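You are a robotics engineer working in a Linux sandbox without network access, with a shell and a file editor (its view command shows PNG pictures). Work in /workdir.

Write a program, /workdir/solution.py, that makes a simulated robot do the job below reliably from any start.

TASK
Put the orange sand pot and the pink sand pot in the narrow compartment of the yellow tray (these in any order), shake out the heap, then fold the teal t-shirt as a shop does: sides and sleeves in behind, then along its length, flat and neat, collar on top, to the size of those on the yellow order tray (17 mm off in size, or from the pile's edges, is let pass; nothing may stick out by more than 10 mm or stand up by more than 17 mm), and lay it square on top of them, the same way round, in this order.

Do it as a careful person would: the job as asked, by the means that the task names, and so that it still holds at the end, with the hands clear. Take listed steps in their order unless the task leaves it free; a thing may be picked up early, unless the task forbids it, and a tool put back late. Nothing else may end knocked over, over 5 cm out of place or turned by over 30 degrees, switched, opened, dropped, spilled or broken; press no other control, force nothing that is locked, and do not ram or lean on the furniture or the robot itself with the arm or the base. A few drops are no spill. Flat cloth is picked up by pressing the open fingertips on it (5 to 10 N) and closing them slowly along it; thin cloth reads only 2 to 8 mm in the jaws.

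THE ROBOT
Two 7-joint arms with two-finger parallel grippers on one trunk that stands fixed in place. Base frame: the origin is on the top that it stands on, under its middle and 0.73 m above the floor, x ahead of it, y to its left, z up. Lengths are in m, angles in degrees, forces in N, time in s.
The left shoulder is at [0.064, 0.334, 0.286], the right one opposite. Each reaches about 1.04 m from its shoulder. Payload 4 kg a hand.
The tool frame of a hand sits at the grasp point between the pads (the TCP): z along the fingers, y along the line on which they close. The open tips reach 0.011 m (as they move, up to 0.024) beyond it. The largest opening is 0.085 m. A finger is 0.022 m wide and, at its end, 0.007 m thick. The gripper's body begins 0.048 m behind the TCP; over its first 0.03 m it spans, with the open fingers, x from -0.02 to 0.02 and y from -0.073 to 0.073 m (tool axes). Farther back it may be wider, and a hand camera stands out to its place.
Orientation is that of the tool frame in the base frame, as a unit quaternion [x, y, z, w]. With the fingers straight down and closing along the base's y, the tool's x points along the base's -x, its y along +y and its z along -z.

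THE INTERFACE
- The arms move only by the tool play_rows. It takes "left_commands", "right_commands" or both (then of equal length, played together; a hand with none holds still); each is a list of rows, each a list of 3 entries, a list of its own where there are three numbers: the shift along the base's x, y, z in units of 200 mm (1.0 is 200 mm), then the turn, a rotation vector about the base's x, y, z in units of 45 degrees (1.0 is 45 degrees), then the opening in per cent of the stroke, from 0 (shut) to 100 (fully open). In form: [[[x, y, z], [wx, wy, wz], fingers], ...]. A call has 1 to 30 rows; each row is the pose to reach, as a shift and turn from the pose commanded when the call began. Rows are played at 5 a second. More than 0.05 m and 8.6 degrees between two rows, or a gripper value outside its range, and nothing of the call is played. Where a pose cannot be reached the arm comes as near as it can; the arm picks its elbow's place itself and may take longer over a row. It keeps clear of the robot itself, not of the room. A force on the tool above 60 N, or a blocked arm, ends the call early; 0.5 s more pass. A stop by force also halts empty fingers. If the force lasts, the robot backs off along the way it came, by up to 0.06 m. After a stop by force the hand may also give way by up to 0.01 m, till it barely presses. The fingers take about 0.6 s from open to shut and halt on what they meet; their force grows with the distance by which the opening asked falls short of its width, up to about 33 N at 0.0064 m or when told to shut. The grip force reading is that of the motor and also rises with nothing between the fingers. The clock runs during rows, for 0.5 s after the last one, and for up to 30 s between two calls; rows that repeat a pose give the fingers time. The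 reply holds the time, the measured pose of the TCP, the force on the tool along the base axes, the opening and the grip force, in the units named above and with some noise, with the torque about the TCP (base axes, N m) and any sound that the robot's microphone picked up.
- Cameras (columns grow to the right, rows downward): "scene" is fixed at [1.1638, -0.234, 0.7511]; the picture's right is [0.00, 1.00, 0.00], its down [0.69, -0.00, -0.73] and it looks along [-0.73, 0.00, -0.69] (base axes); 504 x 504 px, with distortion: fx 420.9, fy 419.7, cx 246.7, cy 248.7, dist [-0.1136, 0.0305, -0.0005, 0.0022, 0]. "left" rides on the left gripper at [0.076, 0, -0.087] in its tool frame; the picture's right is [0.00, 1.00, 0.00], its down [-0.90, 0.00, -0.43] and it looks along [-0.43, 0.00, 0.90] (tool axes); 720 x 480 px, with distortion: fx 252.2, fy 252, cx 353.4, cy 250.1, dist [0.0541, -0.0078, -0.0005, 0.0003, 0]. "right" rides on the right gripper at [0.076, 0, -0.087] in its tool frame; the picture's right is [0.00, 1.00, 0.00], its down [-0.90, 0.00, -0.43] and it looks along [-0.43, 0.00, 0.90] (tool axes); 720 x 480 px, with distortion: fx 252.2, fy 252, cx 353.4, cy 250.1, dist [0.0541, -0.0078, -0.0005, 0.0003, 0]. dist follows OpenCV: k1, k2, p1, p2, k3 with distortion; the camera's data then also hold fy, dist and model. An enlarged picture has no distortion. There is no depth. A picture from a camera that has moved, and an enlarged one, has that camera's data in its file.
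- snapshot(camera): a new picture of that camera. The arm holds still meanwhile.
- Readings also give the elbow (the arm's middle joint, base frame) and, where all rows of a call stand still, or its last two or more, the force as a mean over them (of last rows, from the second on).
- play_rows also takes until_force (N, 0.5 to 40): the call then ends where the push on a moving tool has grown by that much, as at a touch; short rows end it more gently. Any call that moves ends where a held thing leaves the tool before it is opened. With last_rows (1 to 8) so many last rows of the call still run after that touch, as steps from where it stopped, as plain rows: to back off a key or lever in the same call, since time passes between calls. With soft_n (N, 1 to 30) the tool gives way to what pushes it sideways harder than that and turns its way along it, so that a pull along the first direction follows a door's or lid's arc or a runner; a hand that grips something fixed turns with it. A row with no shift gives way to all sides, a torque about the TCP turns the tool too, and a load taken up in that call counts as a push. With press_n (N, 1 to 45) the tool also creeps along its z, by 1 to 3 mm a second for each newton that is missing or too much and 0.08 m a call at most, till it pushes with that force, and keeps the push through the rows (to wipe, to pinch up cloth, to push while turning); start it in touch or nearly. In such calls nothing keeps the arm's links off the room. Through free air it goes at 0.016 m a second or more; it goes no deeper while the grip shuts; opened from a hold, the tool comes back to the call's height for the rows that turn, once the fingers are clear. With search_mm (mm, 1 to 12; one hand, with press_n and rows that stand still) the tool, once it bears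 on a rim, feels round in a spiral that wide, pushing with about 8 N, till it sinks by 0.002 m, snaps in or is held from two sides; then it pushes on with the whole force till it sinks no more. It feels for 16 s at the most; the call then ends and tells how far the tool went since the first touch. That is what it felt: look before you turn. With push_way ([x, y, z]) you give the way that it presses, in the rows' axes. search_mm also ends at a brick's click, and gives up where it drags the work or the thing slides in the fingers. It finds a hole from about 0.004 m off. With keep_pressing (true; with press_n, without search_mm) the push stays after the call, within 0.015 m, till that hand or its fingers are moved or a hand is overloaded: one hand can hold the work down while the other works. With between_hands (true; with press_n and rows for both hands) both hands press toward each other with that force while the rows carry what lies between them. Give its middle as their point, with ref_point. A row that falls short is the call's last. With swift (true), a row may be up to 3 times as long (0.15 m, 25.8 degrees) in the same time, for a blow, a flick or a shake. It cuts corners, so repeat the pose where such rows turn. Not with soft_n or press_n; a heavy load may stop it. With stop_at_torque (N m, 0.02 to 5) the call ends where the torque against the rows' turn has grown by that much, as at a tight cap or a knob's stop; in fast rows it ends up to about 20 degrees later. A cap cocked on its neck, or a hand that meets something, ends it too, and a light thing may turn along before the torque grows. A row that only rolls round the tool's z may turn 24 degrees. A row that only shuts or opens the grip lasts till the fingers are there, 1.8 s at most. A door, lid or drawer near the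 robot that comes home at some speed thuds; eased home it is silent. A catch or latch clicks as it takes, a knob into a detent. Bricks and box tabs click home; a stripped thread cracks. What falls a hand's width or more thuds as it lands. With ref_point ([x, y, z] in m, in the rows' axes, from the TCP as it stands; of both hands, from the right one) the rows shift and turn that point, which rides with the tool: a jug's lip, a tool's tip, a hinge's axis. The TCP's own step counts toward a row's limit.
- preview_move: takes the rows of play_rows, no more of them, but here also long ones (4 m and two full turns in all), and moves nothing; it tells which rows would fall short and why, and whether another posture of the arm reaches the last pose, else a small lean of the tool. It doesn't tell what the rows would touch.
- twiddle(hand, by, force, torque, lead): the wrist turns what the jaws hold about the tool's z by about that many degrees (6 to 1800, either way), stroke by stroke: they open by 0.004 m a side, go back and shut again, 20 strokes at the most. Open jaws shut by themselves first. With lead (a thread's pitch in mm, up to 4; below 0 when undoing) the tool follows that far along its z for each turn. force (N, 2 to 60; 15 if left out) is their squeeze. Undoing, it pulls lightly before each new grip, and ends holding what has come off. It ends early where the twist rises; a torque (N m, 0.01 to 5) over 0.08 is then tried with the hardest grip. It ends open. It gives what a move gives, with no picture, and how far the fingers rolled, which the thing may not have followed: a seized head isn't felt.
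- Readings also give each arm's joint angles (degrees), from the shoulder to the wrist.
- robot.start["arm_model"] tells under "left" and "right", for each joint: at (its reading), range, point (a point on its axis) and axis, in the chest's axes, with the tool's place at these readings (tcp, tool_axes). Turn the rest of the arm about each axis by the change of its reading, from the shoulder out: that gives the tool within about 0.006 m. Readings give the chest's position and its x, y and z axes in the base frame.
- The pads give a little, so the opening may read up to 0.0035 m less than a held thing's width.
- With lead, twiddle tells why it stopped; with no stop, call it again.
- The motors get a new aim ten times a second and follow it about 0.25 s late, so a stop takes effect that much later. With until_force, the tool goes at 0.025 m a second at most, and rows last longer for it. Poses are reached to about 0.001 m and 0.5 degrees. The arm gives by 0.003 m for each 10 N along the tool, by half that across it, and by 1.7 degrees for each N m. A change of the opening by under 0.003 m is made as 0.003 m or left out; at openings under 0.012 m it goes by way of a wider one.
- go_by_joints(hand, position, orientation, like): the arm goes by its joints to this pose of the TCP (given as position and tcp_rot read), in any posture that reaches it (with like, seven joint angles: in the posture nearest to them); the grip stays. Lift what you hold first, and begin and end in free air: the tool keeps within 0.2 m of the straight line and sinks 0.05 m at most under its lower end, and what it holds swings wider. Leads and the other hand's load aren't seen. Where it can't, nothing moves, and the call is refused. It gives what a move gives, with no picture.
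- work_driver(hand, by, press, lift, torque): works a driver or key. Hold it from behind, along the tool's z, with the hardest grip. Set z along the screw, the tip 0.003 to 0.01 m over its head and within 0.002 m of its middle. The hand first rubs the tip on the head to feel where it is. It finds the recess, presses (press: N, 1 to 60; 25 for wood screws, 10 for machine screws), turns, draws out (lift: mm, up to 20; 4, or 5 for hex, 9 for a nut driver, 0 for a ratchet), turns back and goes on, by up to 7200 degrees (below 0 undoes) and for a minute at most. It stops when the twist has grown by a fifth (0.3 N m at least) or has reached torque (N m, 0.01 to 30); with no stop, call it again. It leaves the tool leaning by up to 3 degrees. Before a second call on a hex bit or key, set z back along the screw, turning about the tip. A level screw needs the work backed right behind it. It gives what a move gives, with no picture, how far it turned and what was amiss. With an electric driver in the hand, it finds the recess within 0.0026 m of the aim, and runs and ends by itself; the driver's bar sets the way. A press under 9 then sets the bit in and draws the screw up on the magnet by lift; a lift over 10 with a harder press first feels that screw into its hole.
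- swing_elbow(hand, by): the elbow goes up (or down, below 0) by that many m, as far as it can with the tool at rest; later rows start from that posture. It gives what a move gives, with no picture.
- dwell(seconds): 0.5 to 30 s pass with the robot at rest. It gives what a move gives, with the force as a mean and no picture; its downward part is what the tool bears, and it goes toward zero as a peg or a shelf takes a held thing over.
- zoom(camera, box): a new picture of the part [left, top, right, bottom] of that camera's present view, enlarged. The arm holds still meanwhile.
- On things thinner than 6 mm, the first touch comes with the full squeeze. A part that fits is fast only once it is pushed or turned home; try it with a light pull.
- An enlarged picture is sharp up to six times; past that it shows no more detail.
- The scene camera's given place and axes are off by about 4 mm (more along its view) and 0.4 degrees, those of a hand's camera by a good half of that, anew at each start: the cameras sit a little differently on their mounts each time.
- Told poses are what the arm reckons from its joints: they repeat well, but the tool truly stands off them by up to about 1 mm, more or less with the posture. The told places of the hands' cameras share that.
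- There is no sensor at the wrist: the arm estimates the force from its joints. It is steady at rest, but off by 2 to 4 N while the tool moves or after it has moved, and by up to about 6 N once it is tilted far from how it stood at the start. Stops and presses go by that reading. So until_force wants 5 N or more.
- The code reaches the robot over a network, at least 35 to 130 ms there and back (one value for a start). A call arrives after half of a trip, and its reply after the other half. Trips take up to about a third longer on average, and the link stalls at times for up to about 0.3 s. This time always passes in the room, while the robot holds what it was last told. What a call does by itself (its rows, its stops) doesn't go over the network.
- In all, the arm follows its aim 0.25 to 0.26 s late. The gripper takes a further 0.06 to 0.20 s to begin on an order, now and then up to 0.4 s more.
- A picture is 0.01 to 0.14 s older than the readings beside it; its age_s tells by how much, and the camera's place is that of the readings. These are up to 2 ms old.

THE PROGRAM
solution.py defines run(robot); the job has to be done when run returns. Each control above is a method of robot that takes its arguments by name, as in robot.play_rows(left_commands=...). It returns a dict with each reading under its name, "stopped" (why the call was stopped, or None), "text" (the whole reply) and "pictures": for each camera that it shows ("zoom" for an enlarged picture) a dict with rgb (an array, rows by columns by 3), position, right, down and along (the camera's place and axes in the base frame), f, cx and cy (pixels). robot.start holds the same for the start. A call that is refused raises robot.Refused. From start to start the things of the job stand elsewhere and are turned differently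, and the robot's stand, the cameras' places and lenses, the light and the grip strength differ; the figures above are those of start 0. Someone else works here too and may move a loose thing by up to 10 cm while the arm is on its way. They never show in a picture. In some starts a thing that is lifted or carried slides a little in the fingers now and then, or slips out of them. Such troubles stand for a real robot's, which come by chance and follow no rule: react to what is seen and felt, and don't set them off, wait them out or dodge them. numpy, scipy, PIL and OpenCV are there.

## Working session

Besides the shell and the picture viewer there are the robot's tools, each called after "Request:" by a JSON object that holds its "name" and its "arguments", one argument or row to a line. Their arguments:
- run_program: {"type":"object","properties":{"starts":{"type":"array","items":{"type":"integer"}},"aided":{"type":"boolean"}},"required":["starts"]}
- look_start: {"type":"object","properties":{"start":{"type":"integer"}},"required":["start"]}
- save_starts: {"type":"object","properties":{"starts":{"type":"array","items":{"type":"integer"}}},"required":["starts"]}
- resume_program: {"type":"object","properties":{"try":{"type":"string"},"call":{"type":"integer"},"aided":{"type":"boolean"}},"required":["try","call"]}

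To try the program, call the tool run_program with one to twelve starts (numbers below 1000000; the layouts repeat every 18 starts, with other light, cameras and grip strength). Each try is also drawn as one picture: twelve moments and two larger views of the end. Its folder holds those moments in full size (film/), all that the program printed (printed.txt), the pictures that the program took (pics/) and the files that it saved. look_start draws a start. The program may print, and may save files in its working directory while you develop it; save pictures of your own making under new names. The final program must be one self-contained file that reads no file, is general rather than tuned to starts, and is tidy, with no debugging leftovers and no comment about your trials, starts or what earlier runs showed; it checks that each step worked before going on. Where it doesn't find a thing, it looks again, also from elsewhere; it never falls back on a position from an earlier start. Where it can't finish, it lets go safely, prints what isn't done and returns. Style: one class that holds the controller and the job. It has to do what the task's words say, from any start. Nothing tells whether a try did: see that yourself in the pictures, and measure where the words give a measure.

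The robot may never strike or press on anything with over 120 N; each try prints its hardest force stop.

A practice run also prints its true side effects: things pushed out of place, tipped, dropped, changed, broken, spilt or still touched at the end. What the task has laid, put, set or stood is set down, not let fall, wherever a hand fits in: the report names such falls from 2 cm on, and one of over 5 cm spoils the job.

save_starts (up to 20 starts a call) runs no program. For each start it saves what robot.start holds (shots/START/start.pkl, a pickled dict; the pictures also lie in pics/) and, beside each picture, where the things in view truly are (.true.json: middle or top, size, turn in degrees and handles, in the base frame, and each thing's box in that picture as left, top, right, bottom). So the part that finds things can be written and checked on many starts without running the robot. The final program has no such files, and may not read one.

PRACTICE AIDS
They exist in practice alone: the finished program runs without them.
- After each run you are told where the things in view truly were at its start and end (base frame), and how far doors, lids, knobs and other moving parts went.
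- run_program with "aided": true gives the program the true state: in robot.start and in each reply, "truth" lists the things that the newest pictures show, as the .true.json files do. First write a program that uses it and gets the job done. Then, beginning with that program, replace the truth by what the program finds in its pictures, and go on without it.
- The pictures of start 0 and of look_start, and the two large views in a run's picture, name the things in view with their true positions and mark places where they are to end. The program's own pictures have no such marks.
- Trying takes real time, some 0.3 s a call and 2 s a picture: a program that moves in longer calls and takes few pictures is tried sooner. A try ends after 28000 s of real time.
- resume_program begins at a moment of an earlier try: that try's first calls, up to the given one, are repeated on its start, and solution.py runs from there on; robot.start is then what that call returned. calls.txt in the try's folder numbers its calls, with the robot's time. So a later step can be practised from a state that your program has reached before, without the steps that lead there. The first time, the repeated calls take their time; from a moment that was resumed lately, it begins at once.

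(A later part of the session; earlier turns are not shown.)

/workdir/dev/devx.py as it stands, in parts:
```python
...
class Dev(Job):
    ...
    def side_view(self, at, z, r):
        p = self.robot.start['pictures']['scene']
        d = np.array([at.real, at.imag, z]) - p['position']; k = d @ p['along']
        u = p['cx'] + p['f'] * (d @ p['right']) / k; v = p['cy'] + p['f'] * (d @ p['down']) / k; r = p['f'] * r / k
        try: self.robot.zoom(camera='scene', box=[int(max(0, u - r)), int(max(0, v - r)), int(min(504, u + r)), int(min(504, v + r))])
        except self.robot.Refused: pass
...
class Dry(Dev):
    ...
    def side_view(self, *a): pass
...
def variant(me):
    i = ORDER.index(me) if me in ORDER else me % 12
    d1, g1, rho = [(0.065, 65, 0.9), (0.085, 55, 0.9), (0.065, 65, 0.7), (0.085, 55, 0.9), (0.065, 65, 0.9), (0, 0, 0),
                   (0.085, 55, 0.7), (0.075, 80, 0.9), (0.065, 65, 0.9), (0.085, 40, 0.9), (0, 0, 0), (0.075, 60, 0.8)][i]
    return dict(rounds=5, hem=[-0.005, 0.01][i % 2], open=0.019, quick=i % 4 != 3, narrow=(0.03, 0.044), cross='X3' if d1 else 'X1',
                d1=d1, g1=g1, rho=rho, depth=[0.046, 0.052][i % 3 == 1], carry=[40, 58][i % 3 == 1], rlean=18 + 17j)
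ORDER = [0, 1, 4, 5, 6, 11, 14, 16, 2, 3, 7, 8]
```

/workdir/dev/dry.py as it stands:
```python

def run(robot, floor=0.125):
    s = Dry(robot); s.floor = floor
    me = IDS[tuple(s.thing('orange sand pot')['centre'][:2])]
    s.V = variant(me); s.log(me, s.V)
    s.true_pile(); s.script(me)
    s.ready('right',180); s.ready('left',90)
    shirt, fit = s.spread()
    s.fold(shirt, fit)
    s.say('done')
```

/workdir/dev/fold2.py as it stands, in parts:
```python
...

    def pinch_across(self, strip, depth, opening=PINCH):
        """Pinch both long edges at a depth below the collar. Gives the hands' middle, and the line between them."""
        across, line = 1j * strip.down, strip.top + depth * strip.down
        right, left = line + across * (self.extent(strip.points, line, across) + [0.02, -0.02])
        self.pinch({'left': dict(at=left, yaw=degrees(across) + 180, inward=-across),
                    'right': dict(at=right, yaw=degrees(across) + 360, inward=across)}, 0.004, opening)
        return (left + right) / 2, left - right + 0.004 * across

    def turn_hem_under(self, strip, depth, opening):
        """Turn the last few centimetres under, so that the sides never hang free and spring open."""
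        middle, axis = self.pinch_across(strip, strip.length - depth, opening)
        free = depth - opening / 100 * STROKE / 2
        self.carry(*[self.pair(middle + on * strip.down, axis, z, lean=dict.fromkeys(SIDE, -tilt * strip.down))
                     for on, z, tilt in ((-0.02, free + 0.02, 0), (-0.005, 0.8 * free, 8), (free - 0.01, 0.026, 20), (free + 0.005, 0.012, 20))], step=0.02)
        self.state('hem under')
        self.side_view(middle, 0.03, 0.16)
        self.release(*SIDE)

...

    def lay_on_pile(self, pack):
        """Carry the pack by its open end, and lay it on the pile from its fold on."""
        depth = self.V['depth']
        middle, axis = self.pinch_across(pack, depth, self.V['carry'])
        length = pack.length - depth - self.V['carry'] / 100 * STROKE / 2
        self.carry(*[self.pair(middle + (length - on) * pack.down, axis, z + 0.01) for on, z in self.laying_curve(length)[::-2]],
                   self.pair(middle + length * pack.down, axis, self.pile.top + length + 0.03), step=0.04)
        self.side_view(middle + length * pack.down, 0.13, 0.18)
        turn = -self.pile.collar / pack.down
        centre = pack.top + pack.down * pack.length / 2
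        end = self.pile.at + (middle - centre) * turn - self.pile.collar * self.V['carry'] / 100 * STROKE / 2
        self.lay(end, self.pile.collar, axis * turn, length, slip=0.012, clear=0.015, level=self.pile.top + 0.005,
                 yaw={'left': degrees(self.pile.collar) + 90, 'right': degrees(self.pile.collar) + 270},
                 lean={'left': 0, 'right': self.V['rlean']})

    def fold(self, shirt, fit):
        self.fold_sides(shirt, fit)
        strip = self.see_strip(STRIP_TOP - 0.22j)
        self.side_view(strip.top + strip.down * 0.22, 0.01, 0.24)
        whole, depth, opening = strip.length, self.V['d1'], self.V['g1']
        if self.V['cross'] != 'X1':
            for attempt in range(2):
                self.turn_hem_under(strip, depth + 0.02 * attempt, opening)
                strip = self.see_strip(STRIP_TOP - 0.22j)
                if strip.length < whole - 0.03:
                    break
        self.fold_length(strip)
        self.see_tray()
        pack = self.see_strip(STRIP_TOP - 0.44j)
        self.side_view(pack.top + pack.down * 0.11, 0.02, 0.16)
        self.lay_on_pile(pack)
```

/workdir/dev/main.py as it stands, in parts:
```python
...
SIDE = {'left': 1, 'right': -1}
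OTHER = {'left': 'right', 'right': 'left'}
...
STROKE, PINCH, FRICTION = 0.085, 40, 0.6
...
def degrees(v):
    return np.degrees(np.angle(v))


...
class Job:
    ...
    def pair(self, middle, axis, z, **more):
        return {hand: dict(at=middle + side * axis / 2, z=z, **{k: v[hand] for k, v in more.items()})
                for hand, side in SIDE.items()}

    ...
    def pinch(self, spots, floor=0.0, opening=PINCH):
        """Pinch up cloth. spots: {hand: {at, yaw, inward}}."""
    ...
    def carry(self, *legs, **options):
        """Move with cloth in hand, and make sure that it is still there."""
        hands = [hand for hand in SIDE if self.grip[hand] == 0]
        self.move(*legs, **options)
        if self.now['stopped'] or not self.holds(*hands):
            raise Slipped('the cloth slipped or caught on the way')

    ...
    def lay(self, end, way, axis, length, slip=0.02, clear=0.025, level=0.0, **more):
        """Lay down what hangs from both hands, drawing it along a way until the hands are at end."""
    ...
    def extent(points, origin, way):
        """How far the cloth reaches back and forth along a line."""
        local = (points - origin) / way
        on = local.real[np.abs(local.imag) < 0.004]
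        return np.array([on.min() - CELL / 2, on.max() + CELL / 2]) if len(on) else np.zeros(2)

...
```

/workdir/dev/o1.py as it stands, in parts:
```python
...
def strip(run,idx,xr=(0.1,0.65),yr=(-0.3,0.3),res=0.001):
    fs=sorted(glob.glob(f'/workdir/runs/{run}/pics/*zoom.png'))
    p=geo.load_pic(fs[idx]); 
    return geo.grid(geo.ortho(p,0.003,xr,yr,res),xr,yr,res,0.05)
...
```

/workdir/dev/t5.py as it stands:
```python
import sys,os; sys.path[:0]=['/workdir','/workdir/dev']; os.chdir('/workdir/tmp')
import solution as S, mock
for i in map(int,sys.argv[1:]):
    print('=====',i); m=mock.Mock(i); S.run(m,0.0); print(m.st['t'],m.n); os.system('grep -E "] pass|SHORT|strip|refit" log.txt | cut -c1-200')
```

```bash
cd /workdir/dev; python3 - <<'E'
s=open('fold2.py').read()
def rep(a,b):
    global s
    assert a in s,a
    s=s.replace(a,b)
i=s.index("    def pinch_across"); j=s.index("    def turn_hem_under")
s=s[:i]+'''    def pinch_across(self, strip, depth, opening=PINCH, far='left', apart=0):
        """Pinch both long edges at a depth below the collar. Gives the hands' middle, and the line between them."""
        across, line = 1j * strip.down, strip.top + depth * strip.down
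        ends = line + across * (self.extent(strip.points, line, across) + [0.02, -0.02])
        self.pinch({far: dict(at=ends[1], yaw=degrees(across) + 180, inward=-across, lean=-apart * across),
                    OTHER[far]: dict(at=ends[0], yaw=degrees(across) + 180 + 180 * SIDE[far], inward=across, lean=apart * across)},
                   0.004, opening)
        return ends.mean(), SIDE[far] * (ends[1] - ends[0] + 0.004 * across)

'''+s[j:]
i=s.index("    def lay_on_pile"); j=s.index("    def fold(self")
s=s[:i]+'''    def lay_on_pile(self, pack):
        """Carry the pack by its open end, and lay it on the pile from its fold on."""
        depth, ridge = self.V['depth'], self.V['carry'] / 100 * STROKE / 2
        middle, axis = self.pinch_across(pack, depth, self.V['carry'], 'right', 7)
        length = pack.length - depth - ridge
        self.carry(self.pair(middle + 0.02 * pack.down, axis, self.pile.top + length + 0.03, lean={'left': 10 - 12j, 'right': -7}), step=0.04)
        self.side_view(middle, 0.13, 0.18)
        turn = -self.pile.collar / pack.down
        end = self.pile.at + (middle - pack.top - pack.down * pack.length / 2) * turn - self.pile.collar * ridge
        self.lay(end, self.pile.collar, axis * turn, length, slip=0.012, clear=0.015, level=self.pile.top + 0.005,
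                 yaw={'left': degrees(self.pile.collar) - 90, 'right': degrees(self.pile.collar) + 90},
                 lean={'left': self.V['lean'], 'right': 0})

'''+s[j:]
open('fold2.py','w').write(s)
s=open('devx.py').read()
rep("rlean=18 + 17j","lean=16 - 20j")
open('devx.py','w').write(s)
E
cat main.py tray.py fold2.py ids.py devx.py dry.py > ../solution.py; python3 t5.py 0 1 4 7 2 8 6 | grep -v -E "strip|wall|pass"; grep -E " (l|r) \(" ../tmp/log.txt | tail -12 | cut -c1-100
```

```text
===== 0
  !! 69 ['pinch', 'pinch'] {'arms': (0.022, (13, 15), array([0.47, 0.03, 0.23]), array([0.32, 0.03, 0.23]))}
done
147.20000000000007 94
===== 1
  !! 57 ['pinch', 'pinch'] {'arms': (0.025, (13, 15), array([ 0.47, -0.05,  0.23]), array([ 0.32, -0.05,  0.23]))}
  !! 69 ['pinch', 'pinch'] {'arms': (0.022, (13, 15), array([0.47, 0.03, 0.23]), array([0.32, 0.03, 0.23]))}
done
146.60000000000002 94
===== 4
  !! 69 ['pinch', 'pinch'] {'arms': (0.022, (13, 15), array([0.47, 0.03, 0.23]), array([0.32, 0.03, 0.23]))}
done
147.00000000000009 94
===== 7
  !! 57 ['pinch', 'pinch'] {'arms': (0.021, (13, 15), array([0.47, 0.06, 0.23]), array([0.32, 0.06, 0.23]))}
  !! 61 ['fold_length', 'carry'] {'arms': (0.006, (12, 15), array([0.47, 0.11, 0.3 ]), array([0.31, 0.11, 0.3 ]))}
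done
125.60000000000001 81
===== 2
  !! 69 ['pinch', 'pinch'] {'arms': (0.022, (13, 15), array([0.47, 0.03, 0.23]), array([0.32, 0.03, 0.23]))}
done
147.00000000000006 94
===== 8
  !! 69 ['pinch', 'pinch'] {'arms': (0.022, (13, 15), array([0.47, 0.03, 0.23]), array([0.32, 0.03, 0.23]))}
done
143.0 94
===== 6
  !! 69 ['pinch', 'pinch'] {'arms': (0.022, (13, 15), array([0.47, 0.03, 0.23]), array([0.32, 0.03, 0.23]))}
done
147.20000000000007 94
[138.0 2s]      move l (0.317,-0.091,0.0084) yaw 0 lean (7,0) gap 0.004 F [0.0, 0.0, 0.0] q [44, 32,
[138.0 2s]      move r (0.465,-0.091,0.0084) yaw 180 lean (-7,-0) gap 0.004 F [0.0, 0.0, 0.0] q [21,
[139.8 2s]      move l (0.315,-0.111,0.2254) yaw 0 lean (10,-12) gap 0.004 F [0.0, 0.0, 0.0] q [44, 
[139.8 2s]      move r (0.467,-0.111,0.2254) yaw 180 lean (-7,-0) gap 0.004 F [0.0, 0.0, 0.0] q [21,
[142.6 2s]      move l (0.696,-0.250,0.2154) yaw -0 lean (22,-25) gap 0.004 F [0.0, 0.0, 0.0] q [44,
[142.6 2s]      move r (0.848,-0.250,0.2154) yaw 180 lean (21,2) gap 0.004 F [0.0, 0.0, 0.0] q [21, 
[145.2 2s]      move l (0.696,-0.066,0.0570) yaw 0 lean (16,-20) gap 0.004 F [0.0, 0.0, 0.0] q [44, 
[145.2 2s]      move r (0.848,-0.066,0.0570) yaw 180 lean (20,7) gap 0.004 F [0.0, 0.0, 0.0] q [21, 
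[146.0 2s]      move l (0.696,-0.066,0.0570) yaw 0 lean (16,-20) gap 0.033999999999999996 F [0.0, 0.
[146.0 2s]      move r (0.848,-0.066,0.0570) yaw 180 lean (20,7) gap 0.033999999999999996 F [0.0, 0.
[147.2 2s]      move l (0.672,-0.035,0.1470) yaw 0 lean (16,-20) gap 0.033999999999999996 F [0.0, 0.
[147.2 2s]      move r (0.817,-0.076,0.1470) yaw 180 lean (20,7) gap 0.033999999999999996 F [0.0, 0.
```

Request:
{"name": "run_program", "arguments": {
  "starts": [0,1,4,6,7],
  "aided": true
}}

```text
start 0: the program ran to its end; ended at 229 s after 94 calls; force stops 0; side effects: none; picture: runs/011_start0/film.png
truly, at the start (base frame, m): orange sand pot middle [0.52, -0.274, 0.022], turned -11.0 degrees; narrow compartment of the yellow tray top [0.73, -0.289, 0.004], turned -13.0 degrees; pink sand pot middle [0.506, -0.153, 0.022], turned -1.0 degrees; teal t-shirt middle [0.235, -0.159, 0.032], its own corners (two of the hem, then the upper outer ends) [[0.239, -0.238, 0.001], [0.23, -0.166, 0.001], [0.333, -0.11, 0.001], [0.158, -0.214, 0.001]], the middle of its top edge [0.257, -0.075, 0.005], 20% lying open
truly, at the end (base frame, m): orange sand pot middle [0.52, -0.274, 0.022], turned -11.0 degrees; narrow compartment of the yellow tray top [0.73, -0.289, 0.004], turned -13.0 degrees; pink sand pot middle [0.506, -0.153, 0.022], turned -1.0 degrees; teal t-shirt middle [0.235, -0.159, 0.032], its own corners (two of the hem, then the upper outer ends) [[0.239, -0.238, 0.001], [0.23, -0.166, 0.001], [0.333, -0.11, 0.001], [0.158, -0.214, 0.001]], the middle of its top edge [0.257, -0.075, 0.005], 20% lying open; folded teal t-shirt middle [0.772, -0.116, 0.035], turned -13.0 degrees; folded teal t-shirt middle [0.77,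 -0.117, 0.014], turned -14.0 degrees; yellow order tray middle [0.761, -0.157, 0.008], turned -13.0 degrees; batik mat middle [0.692, 0.18, 0.024], its own corners [[0.651, 0.261, 0.001], [0.789, 0.179, 0.003], [0.74, 0.238, 0.024], [0.624, 0.122, 0.001]], 22% lying open
done

start 1: the program ran to its end; ended at 227 s after 94 calls; force stops 0; side effects: none; picture: runs/011_start1/film.png
truly, at the start (base frame, m): orange sand pot middle [0.499, -0.229, 0.022], turned -12.0 degrees; narrow compartment of the yellow tray top [0.701, -0.303, 0.004], turned -7.0 degrees; pink sand pot middle [0.51, -0.14, 0.022], turned -14.0 degrees; teal t-shirt middle [0.235, -0.159, 0.032], its own corners (two of the hem, then the upper outer ends) [[0.239, -0.238, 0.001], [0.23, -0.166, 0.001], [0.333, -0.11, 0.001], [0.158, -0.214, 0.001]], the middle of its top edge [0.257, -0.075, 0.005], 20% lying open; batik mat middle [0.692, 0.18, 0.024], its own corners [[0.651, 0.261, 0.001], [0.789, 0.179, 0.003], [0.74, 0.238, 0.024], [0.624, 0.122, 0.001]], 22% lying open; folded teal t-shirt middle [0.723, -0.126, 0.035], turned -6.0 degrees; folded teal t-shirt middle [0.721, -0.128, 0.014], turned -7.0 degrees; yellow order tray middle [0.717, -0.168, 0.008], turned -7.0 degrees
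truly, at the end (base frame, m): orange sand pot middle [0.499, -0.229, 0.022], turned -12.0 degrees; narrow compartment of the yellow tray top [0.701, -0.303, 0.004], turned -7.0 degrees; pink sand pot middle [0.51, -0.14, 0.022], turned -14.0 degrees; teal t-shirt middle [0.235, -0.159, 0.032], its own corners (two of the hem, then the upper outer ends) [[0.239, -0.238, 0.001], [0.23, -0.166, 0.001], [0.333, -0.11, 0.001], [0.158, -0.214, 0.001]], the middle of its top edge [0.257, -0.075, 0.005], 20% lying open; folded teal t-shirt middle [0.723, -0.126, 0.035], turned -6.0 degrees; folded teal t-shirt middle [0.721, -0.128, 0.014], turned -7.0 degrees; yellow order tray middle [0.717, -0.168, 0.008], turned -7.0 degrees; batik mat middle [0.692, 0.18, 0.024], its own corners [[0.651, 0.261, 0.001], [0.789, 0.179, 0.003], [0.74, 0.238, 0.024], [0.624, 0.122, 0.001]], 22% lying open
done

start 4: the program ran to its end; ended at 232 s after 94 calls; force stops 0; side effects: none; picture: runs/011_start4/film.png
truly, at the start (base frame, m): orange sand pot middle [0.517, -0.236, 0.022], turned 35.0 degrees; narrow compartment of the yellow tray top [0.741, -0.287, 0.004], turned 3.0 degrees; pink sand pot middle [0.516, -0.164, 0.022], turned -3.0 degrees; teal t-shirt middle [0.235, -0.159, 0.032], its own corners (two of the hem, then the upper outer ends) [[0.239, -0.238, 0.001], [0.23, -0.166, 0.001], [0.333, -0.11, 0.001], [0.158, -0.214, 0.001]], the middle of its top edge [0.257, -0.075, 0.005], 20% lying open; batik mat middle [0.692, 0.18, 0.024], its own corners [[0.651, 0.261, 0.001], [0.789, 0.179, 0.003], [0.74, 0.238, 0.024], [0.624, 0.122, 0.001]], 22% lying open
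truly, at the end (base frame, m): orange sand pot middle [0.517, -0.236, 0.022], turned 35.0 degrees; narrow compartment of the yellow tray top [0.741, -0.287, 0.004], turned 3.0 degrees; pink sand pot middle [0.516, -0.164, 0.022], turned -3.0 degrees; teal t-shirt middle [0.235, -0.159, 0.032], its own corners (two of the hem, then the upper outer ends) [[0.239, -0.238, 0.001], [0.23, -0.166, 0.001], [0.333, -0.11, 0.001], [0.158, -0.214, 0.001]], the middle of its top edge [0.257, -0.075, 0.005], 20% lying open; folded teal t-shirt middle [0.732, -0.109, 0.035], turned 4.0 degrees; folded teal t-shirt middle [0.73, -0.111, 0.014], turned 3.0 degrees; yellow order tray middle [0.733, -0.152, 0.008], turned 3.0 degrees; batik mat middle [0.692, 0.18, 0.024], its own corners [[0.651, 0.261, 0.001], [0.789, 0.179, 0.003], [0.74, 0.238, 0.024], [0.624, 0.122, 0.001]], 22% lying open
done

start 6: the program ran to its end; ended at 226 s after 94 calls; force stops 0; side effects: none; picture: runs/011_start6/film.png
truly, at the start (base frame, m): orange sand pot middle [0.518, -0.224, 0.022], turned -27.0 degrees; narrow compartment of the yellow tray top [0.772, -0.28, 0.004], turned 0.0 degrees; pink sand pot middle [0.519, -0.147, 0.022], turned 0.0 degrees; teal t-shirt middle [0.235, -0.159, 0.032], its own corners (two of the hem, then the upper outer ends) [[0.239, -0.238, 0.001], [0.23, -0.166, 0.001], [0.333, -0.11, 0.001], [0.158, -0.214, 0.001]], the middle of its top edge [0.257, -0.075, 0.005], 20% lying open
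truly, at the end (base frame, m): orange sand pot middle [0.518, -0.224, 0.022], turned -27.0 degrees; narrow compartment of the yellow tray top [0.772, -0.28, 0.004], turned 0.0 degrees; pink sand pot middle [0.519, -0.147, 0.022], turned 0.0 degrees; teal t-shirt middle [0.235, -0.159, 0.032], its own corners (two of the hem, then the upper outer ends) [[0.239, -0.238, 0.001], [0.23, -0.166, 0.001], [0.333, -0.11, 0.001], [0.158, -0.214, 0.001]], the middle of its top edge [0.257, -0.075, 0.005], 20% lying open; folded teal t-shirt middle [0.773, -0.102, 0.035], turned 0.0 degrees; folded teal t-shirt middle [0.771, -0.103, 0.014], turned -1.0 degrees; yellow order tray middle [0.772, -0.144, 0.008], turned 0.0 degrees; batik mat middle [0.692, 0.18, 0.024], its own corners [[0.651, 0.261, 0.001], [0.789, 0.179, 0.003], [0.74, 0.238, 0.024], [0.624, 0.122, 0.001]], 22% lying open
done

start 7: the program ran to its end; ended at 194 s after 81 calls; force stops 0; side effects: none; picture: runs/011_start7/film.png
truly, at the start (base frame, m): orange sand pot middle [0.5, -0.242, 0.022], turned 15.0 degrees; narrow compartment of the yellow tray top [0.692, -0.302, 0.004], turned 2.0 degrees; pink sand pot middle [0.51, -0.123, 0.022], turned 4.0 degrees; teal t-shirt middle [0.253, -0.165, 0.032], its own corners (two of the hem, then the upper outer ends) [[0.249, -0.086, 0.001], [0.258, -0.158, 0.001], [0.155, -0.214, 0.001], [0.33, -0.11, 0.001]], the middle of its top edge [0.231, -0.249, 0.005], 20% lying open; folded teal t-shirt middle [0.685, -0.124, 0.035], turned 3.0 degrees; folded teal t-shirt middle [0.684, -0.126, 0.014], turned 2.0 degrees
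truly, at the end (base frame, m): orange sand pot middle [0.5, -0.242, 0.022], turned 15.0 degrees; narrow compartment of the yellow tray top [0.692, -0.302, 0.004], turned 2.0 degrees; pink sand pot middle [0.51, -0.123, 0.022], turned 4.0 degrees; teal t-shirt middle [0.253, -0.165, 0.032], its own corners (two of the hem, then the upper outer ends) [[0.249, -0.086, 0.001], [0.258, -0.158, 0.001], [0.155, -0.214, 0.001], [0.33, -0.11, 0.001]], the middle of its top edge [0.231, -0.249, 0.005], 20% lying open; folded teal t-shirt middle [0.685, -0.124, 0.035], turned 3.0 degrees; folded teal t-shirt middle [0.684, -0.126, 0.014], turned 2.0 degrees; yellow order tray middle [0.686, -0.167, 0.008], turned 2.0 degrees; batik mat middle [0.692, 0.18, 0.024], its own corners [[0.651, 0.261, 0.001], [0.789, 0.179, 0.003], [0.74, 0.238, 0.024], [0.624, 0.122, 0.001]], 22% lying open
done
```

```bash
cd /workdir; ls runs; grep -h SHORT /workdir/runs/011_start*/log.txt | cut -c1-300; wc -l dev/*.py
```

```text
002_start2
003_start0
004_start0
005_start0
005_start1
005_start2
005_start3
006_start0
006_start1
006_start10
006_start11
006_start2
006_start3
006_start4
006_start5
006_start6
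006_start7
006_start8
006_start9
007_start0
007_start1
007_start10
007_start11
007_start2
007_start3
007_start4
007_start5
007_start6
007_start7
007_start8
007_start9
008_start0
008_start1
008_start10
008_start11
008_start2
008_start3
008_start4
008_start5
008_start6
008_start7
008_start8
008_start9
009_start0
010_start1
011_start0
011_start1
011_start4
011_start6
011_start7
   136 dev/base.py
    20 dev/cs.py
   135 dev/devx.py
    10 dev/dry.py
    28 dev/e1.py
    23 dev/e2.py
    30 dev/e3.py
   203 dev/e4.py
   125 dev/fold1.py
   110 dev/fold2.py
    30 dev/ft.py
    33 dev/geo.py
     1 dev/ids.py
   553 dev/main.py
   528 dev/main_008.py
    63 dev/mock.py
     9 dev/mont.py
    11 dev/o1.py
    11 dev/o2.py
    83 dev/per.py
    15 dev/real.py
   921 dev/sol_008.py
    16 dev/t4.py
     4 dev/t5.py
    20 dev/t6.py
    20 dev/tp.py
   108 dev/tray.py
   110 dev/tray_008.py
    19 dev/tt.py
    18 dev/vm.py
  3393 total
```

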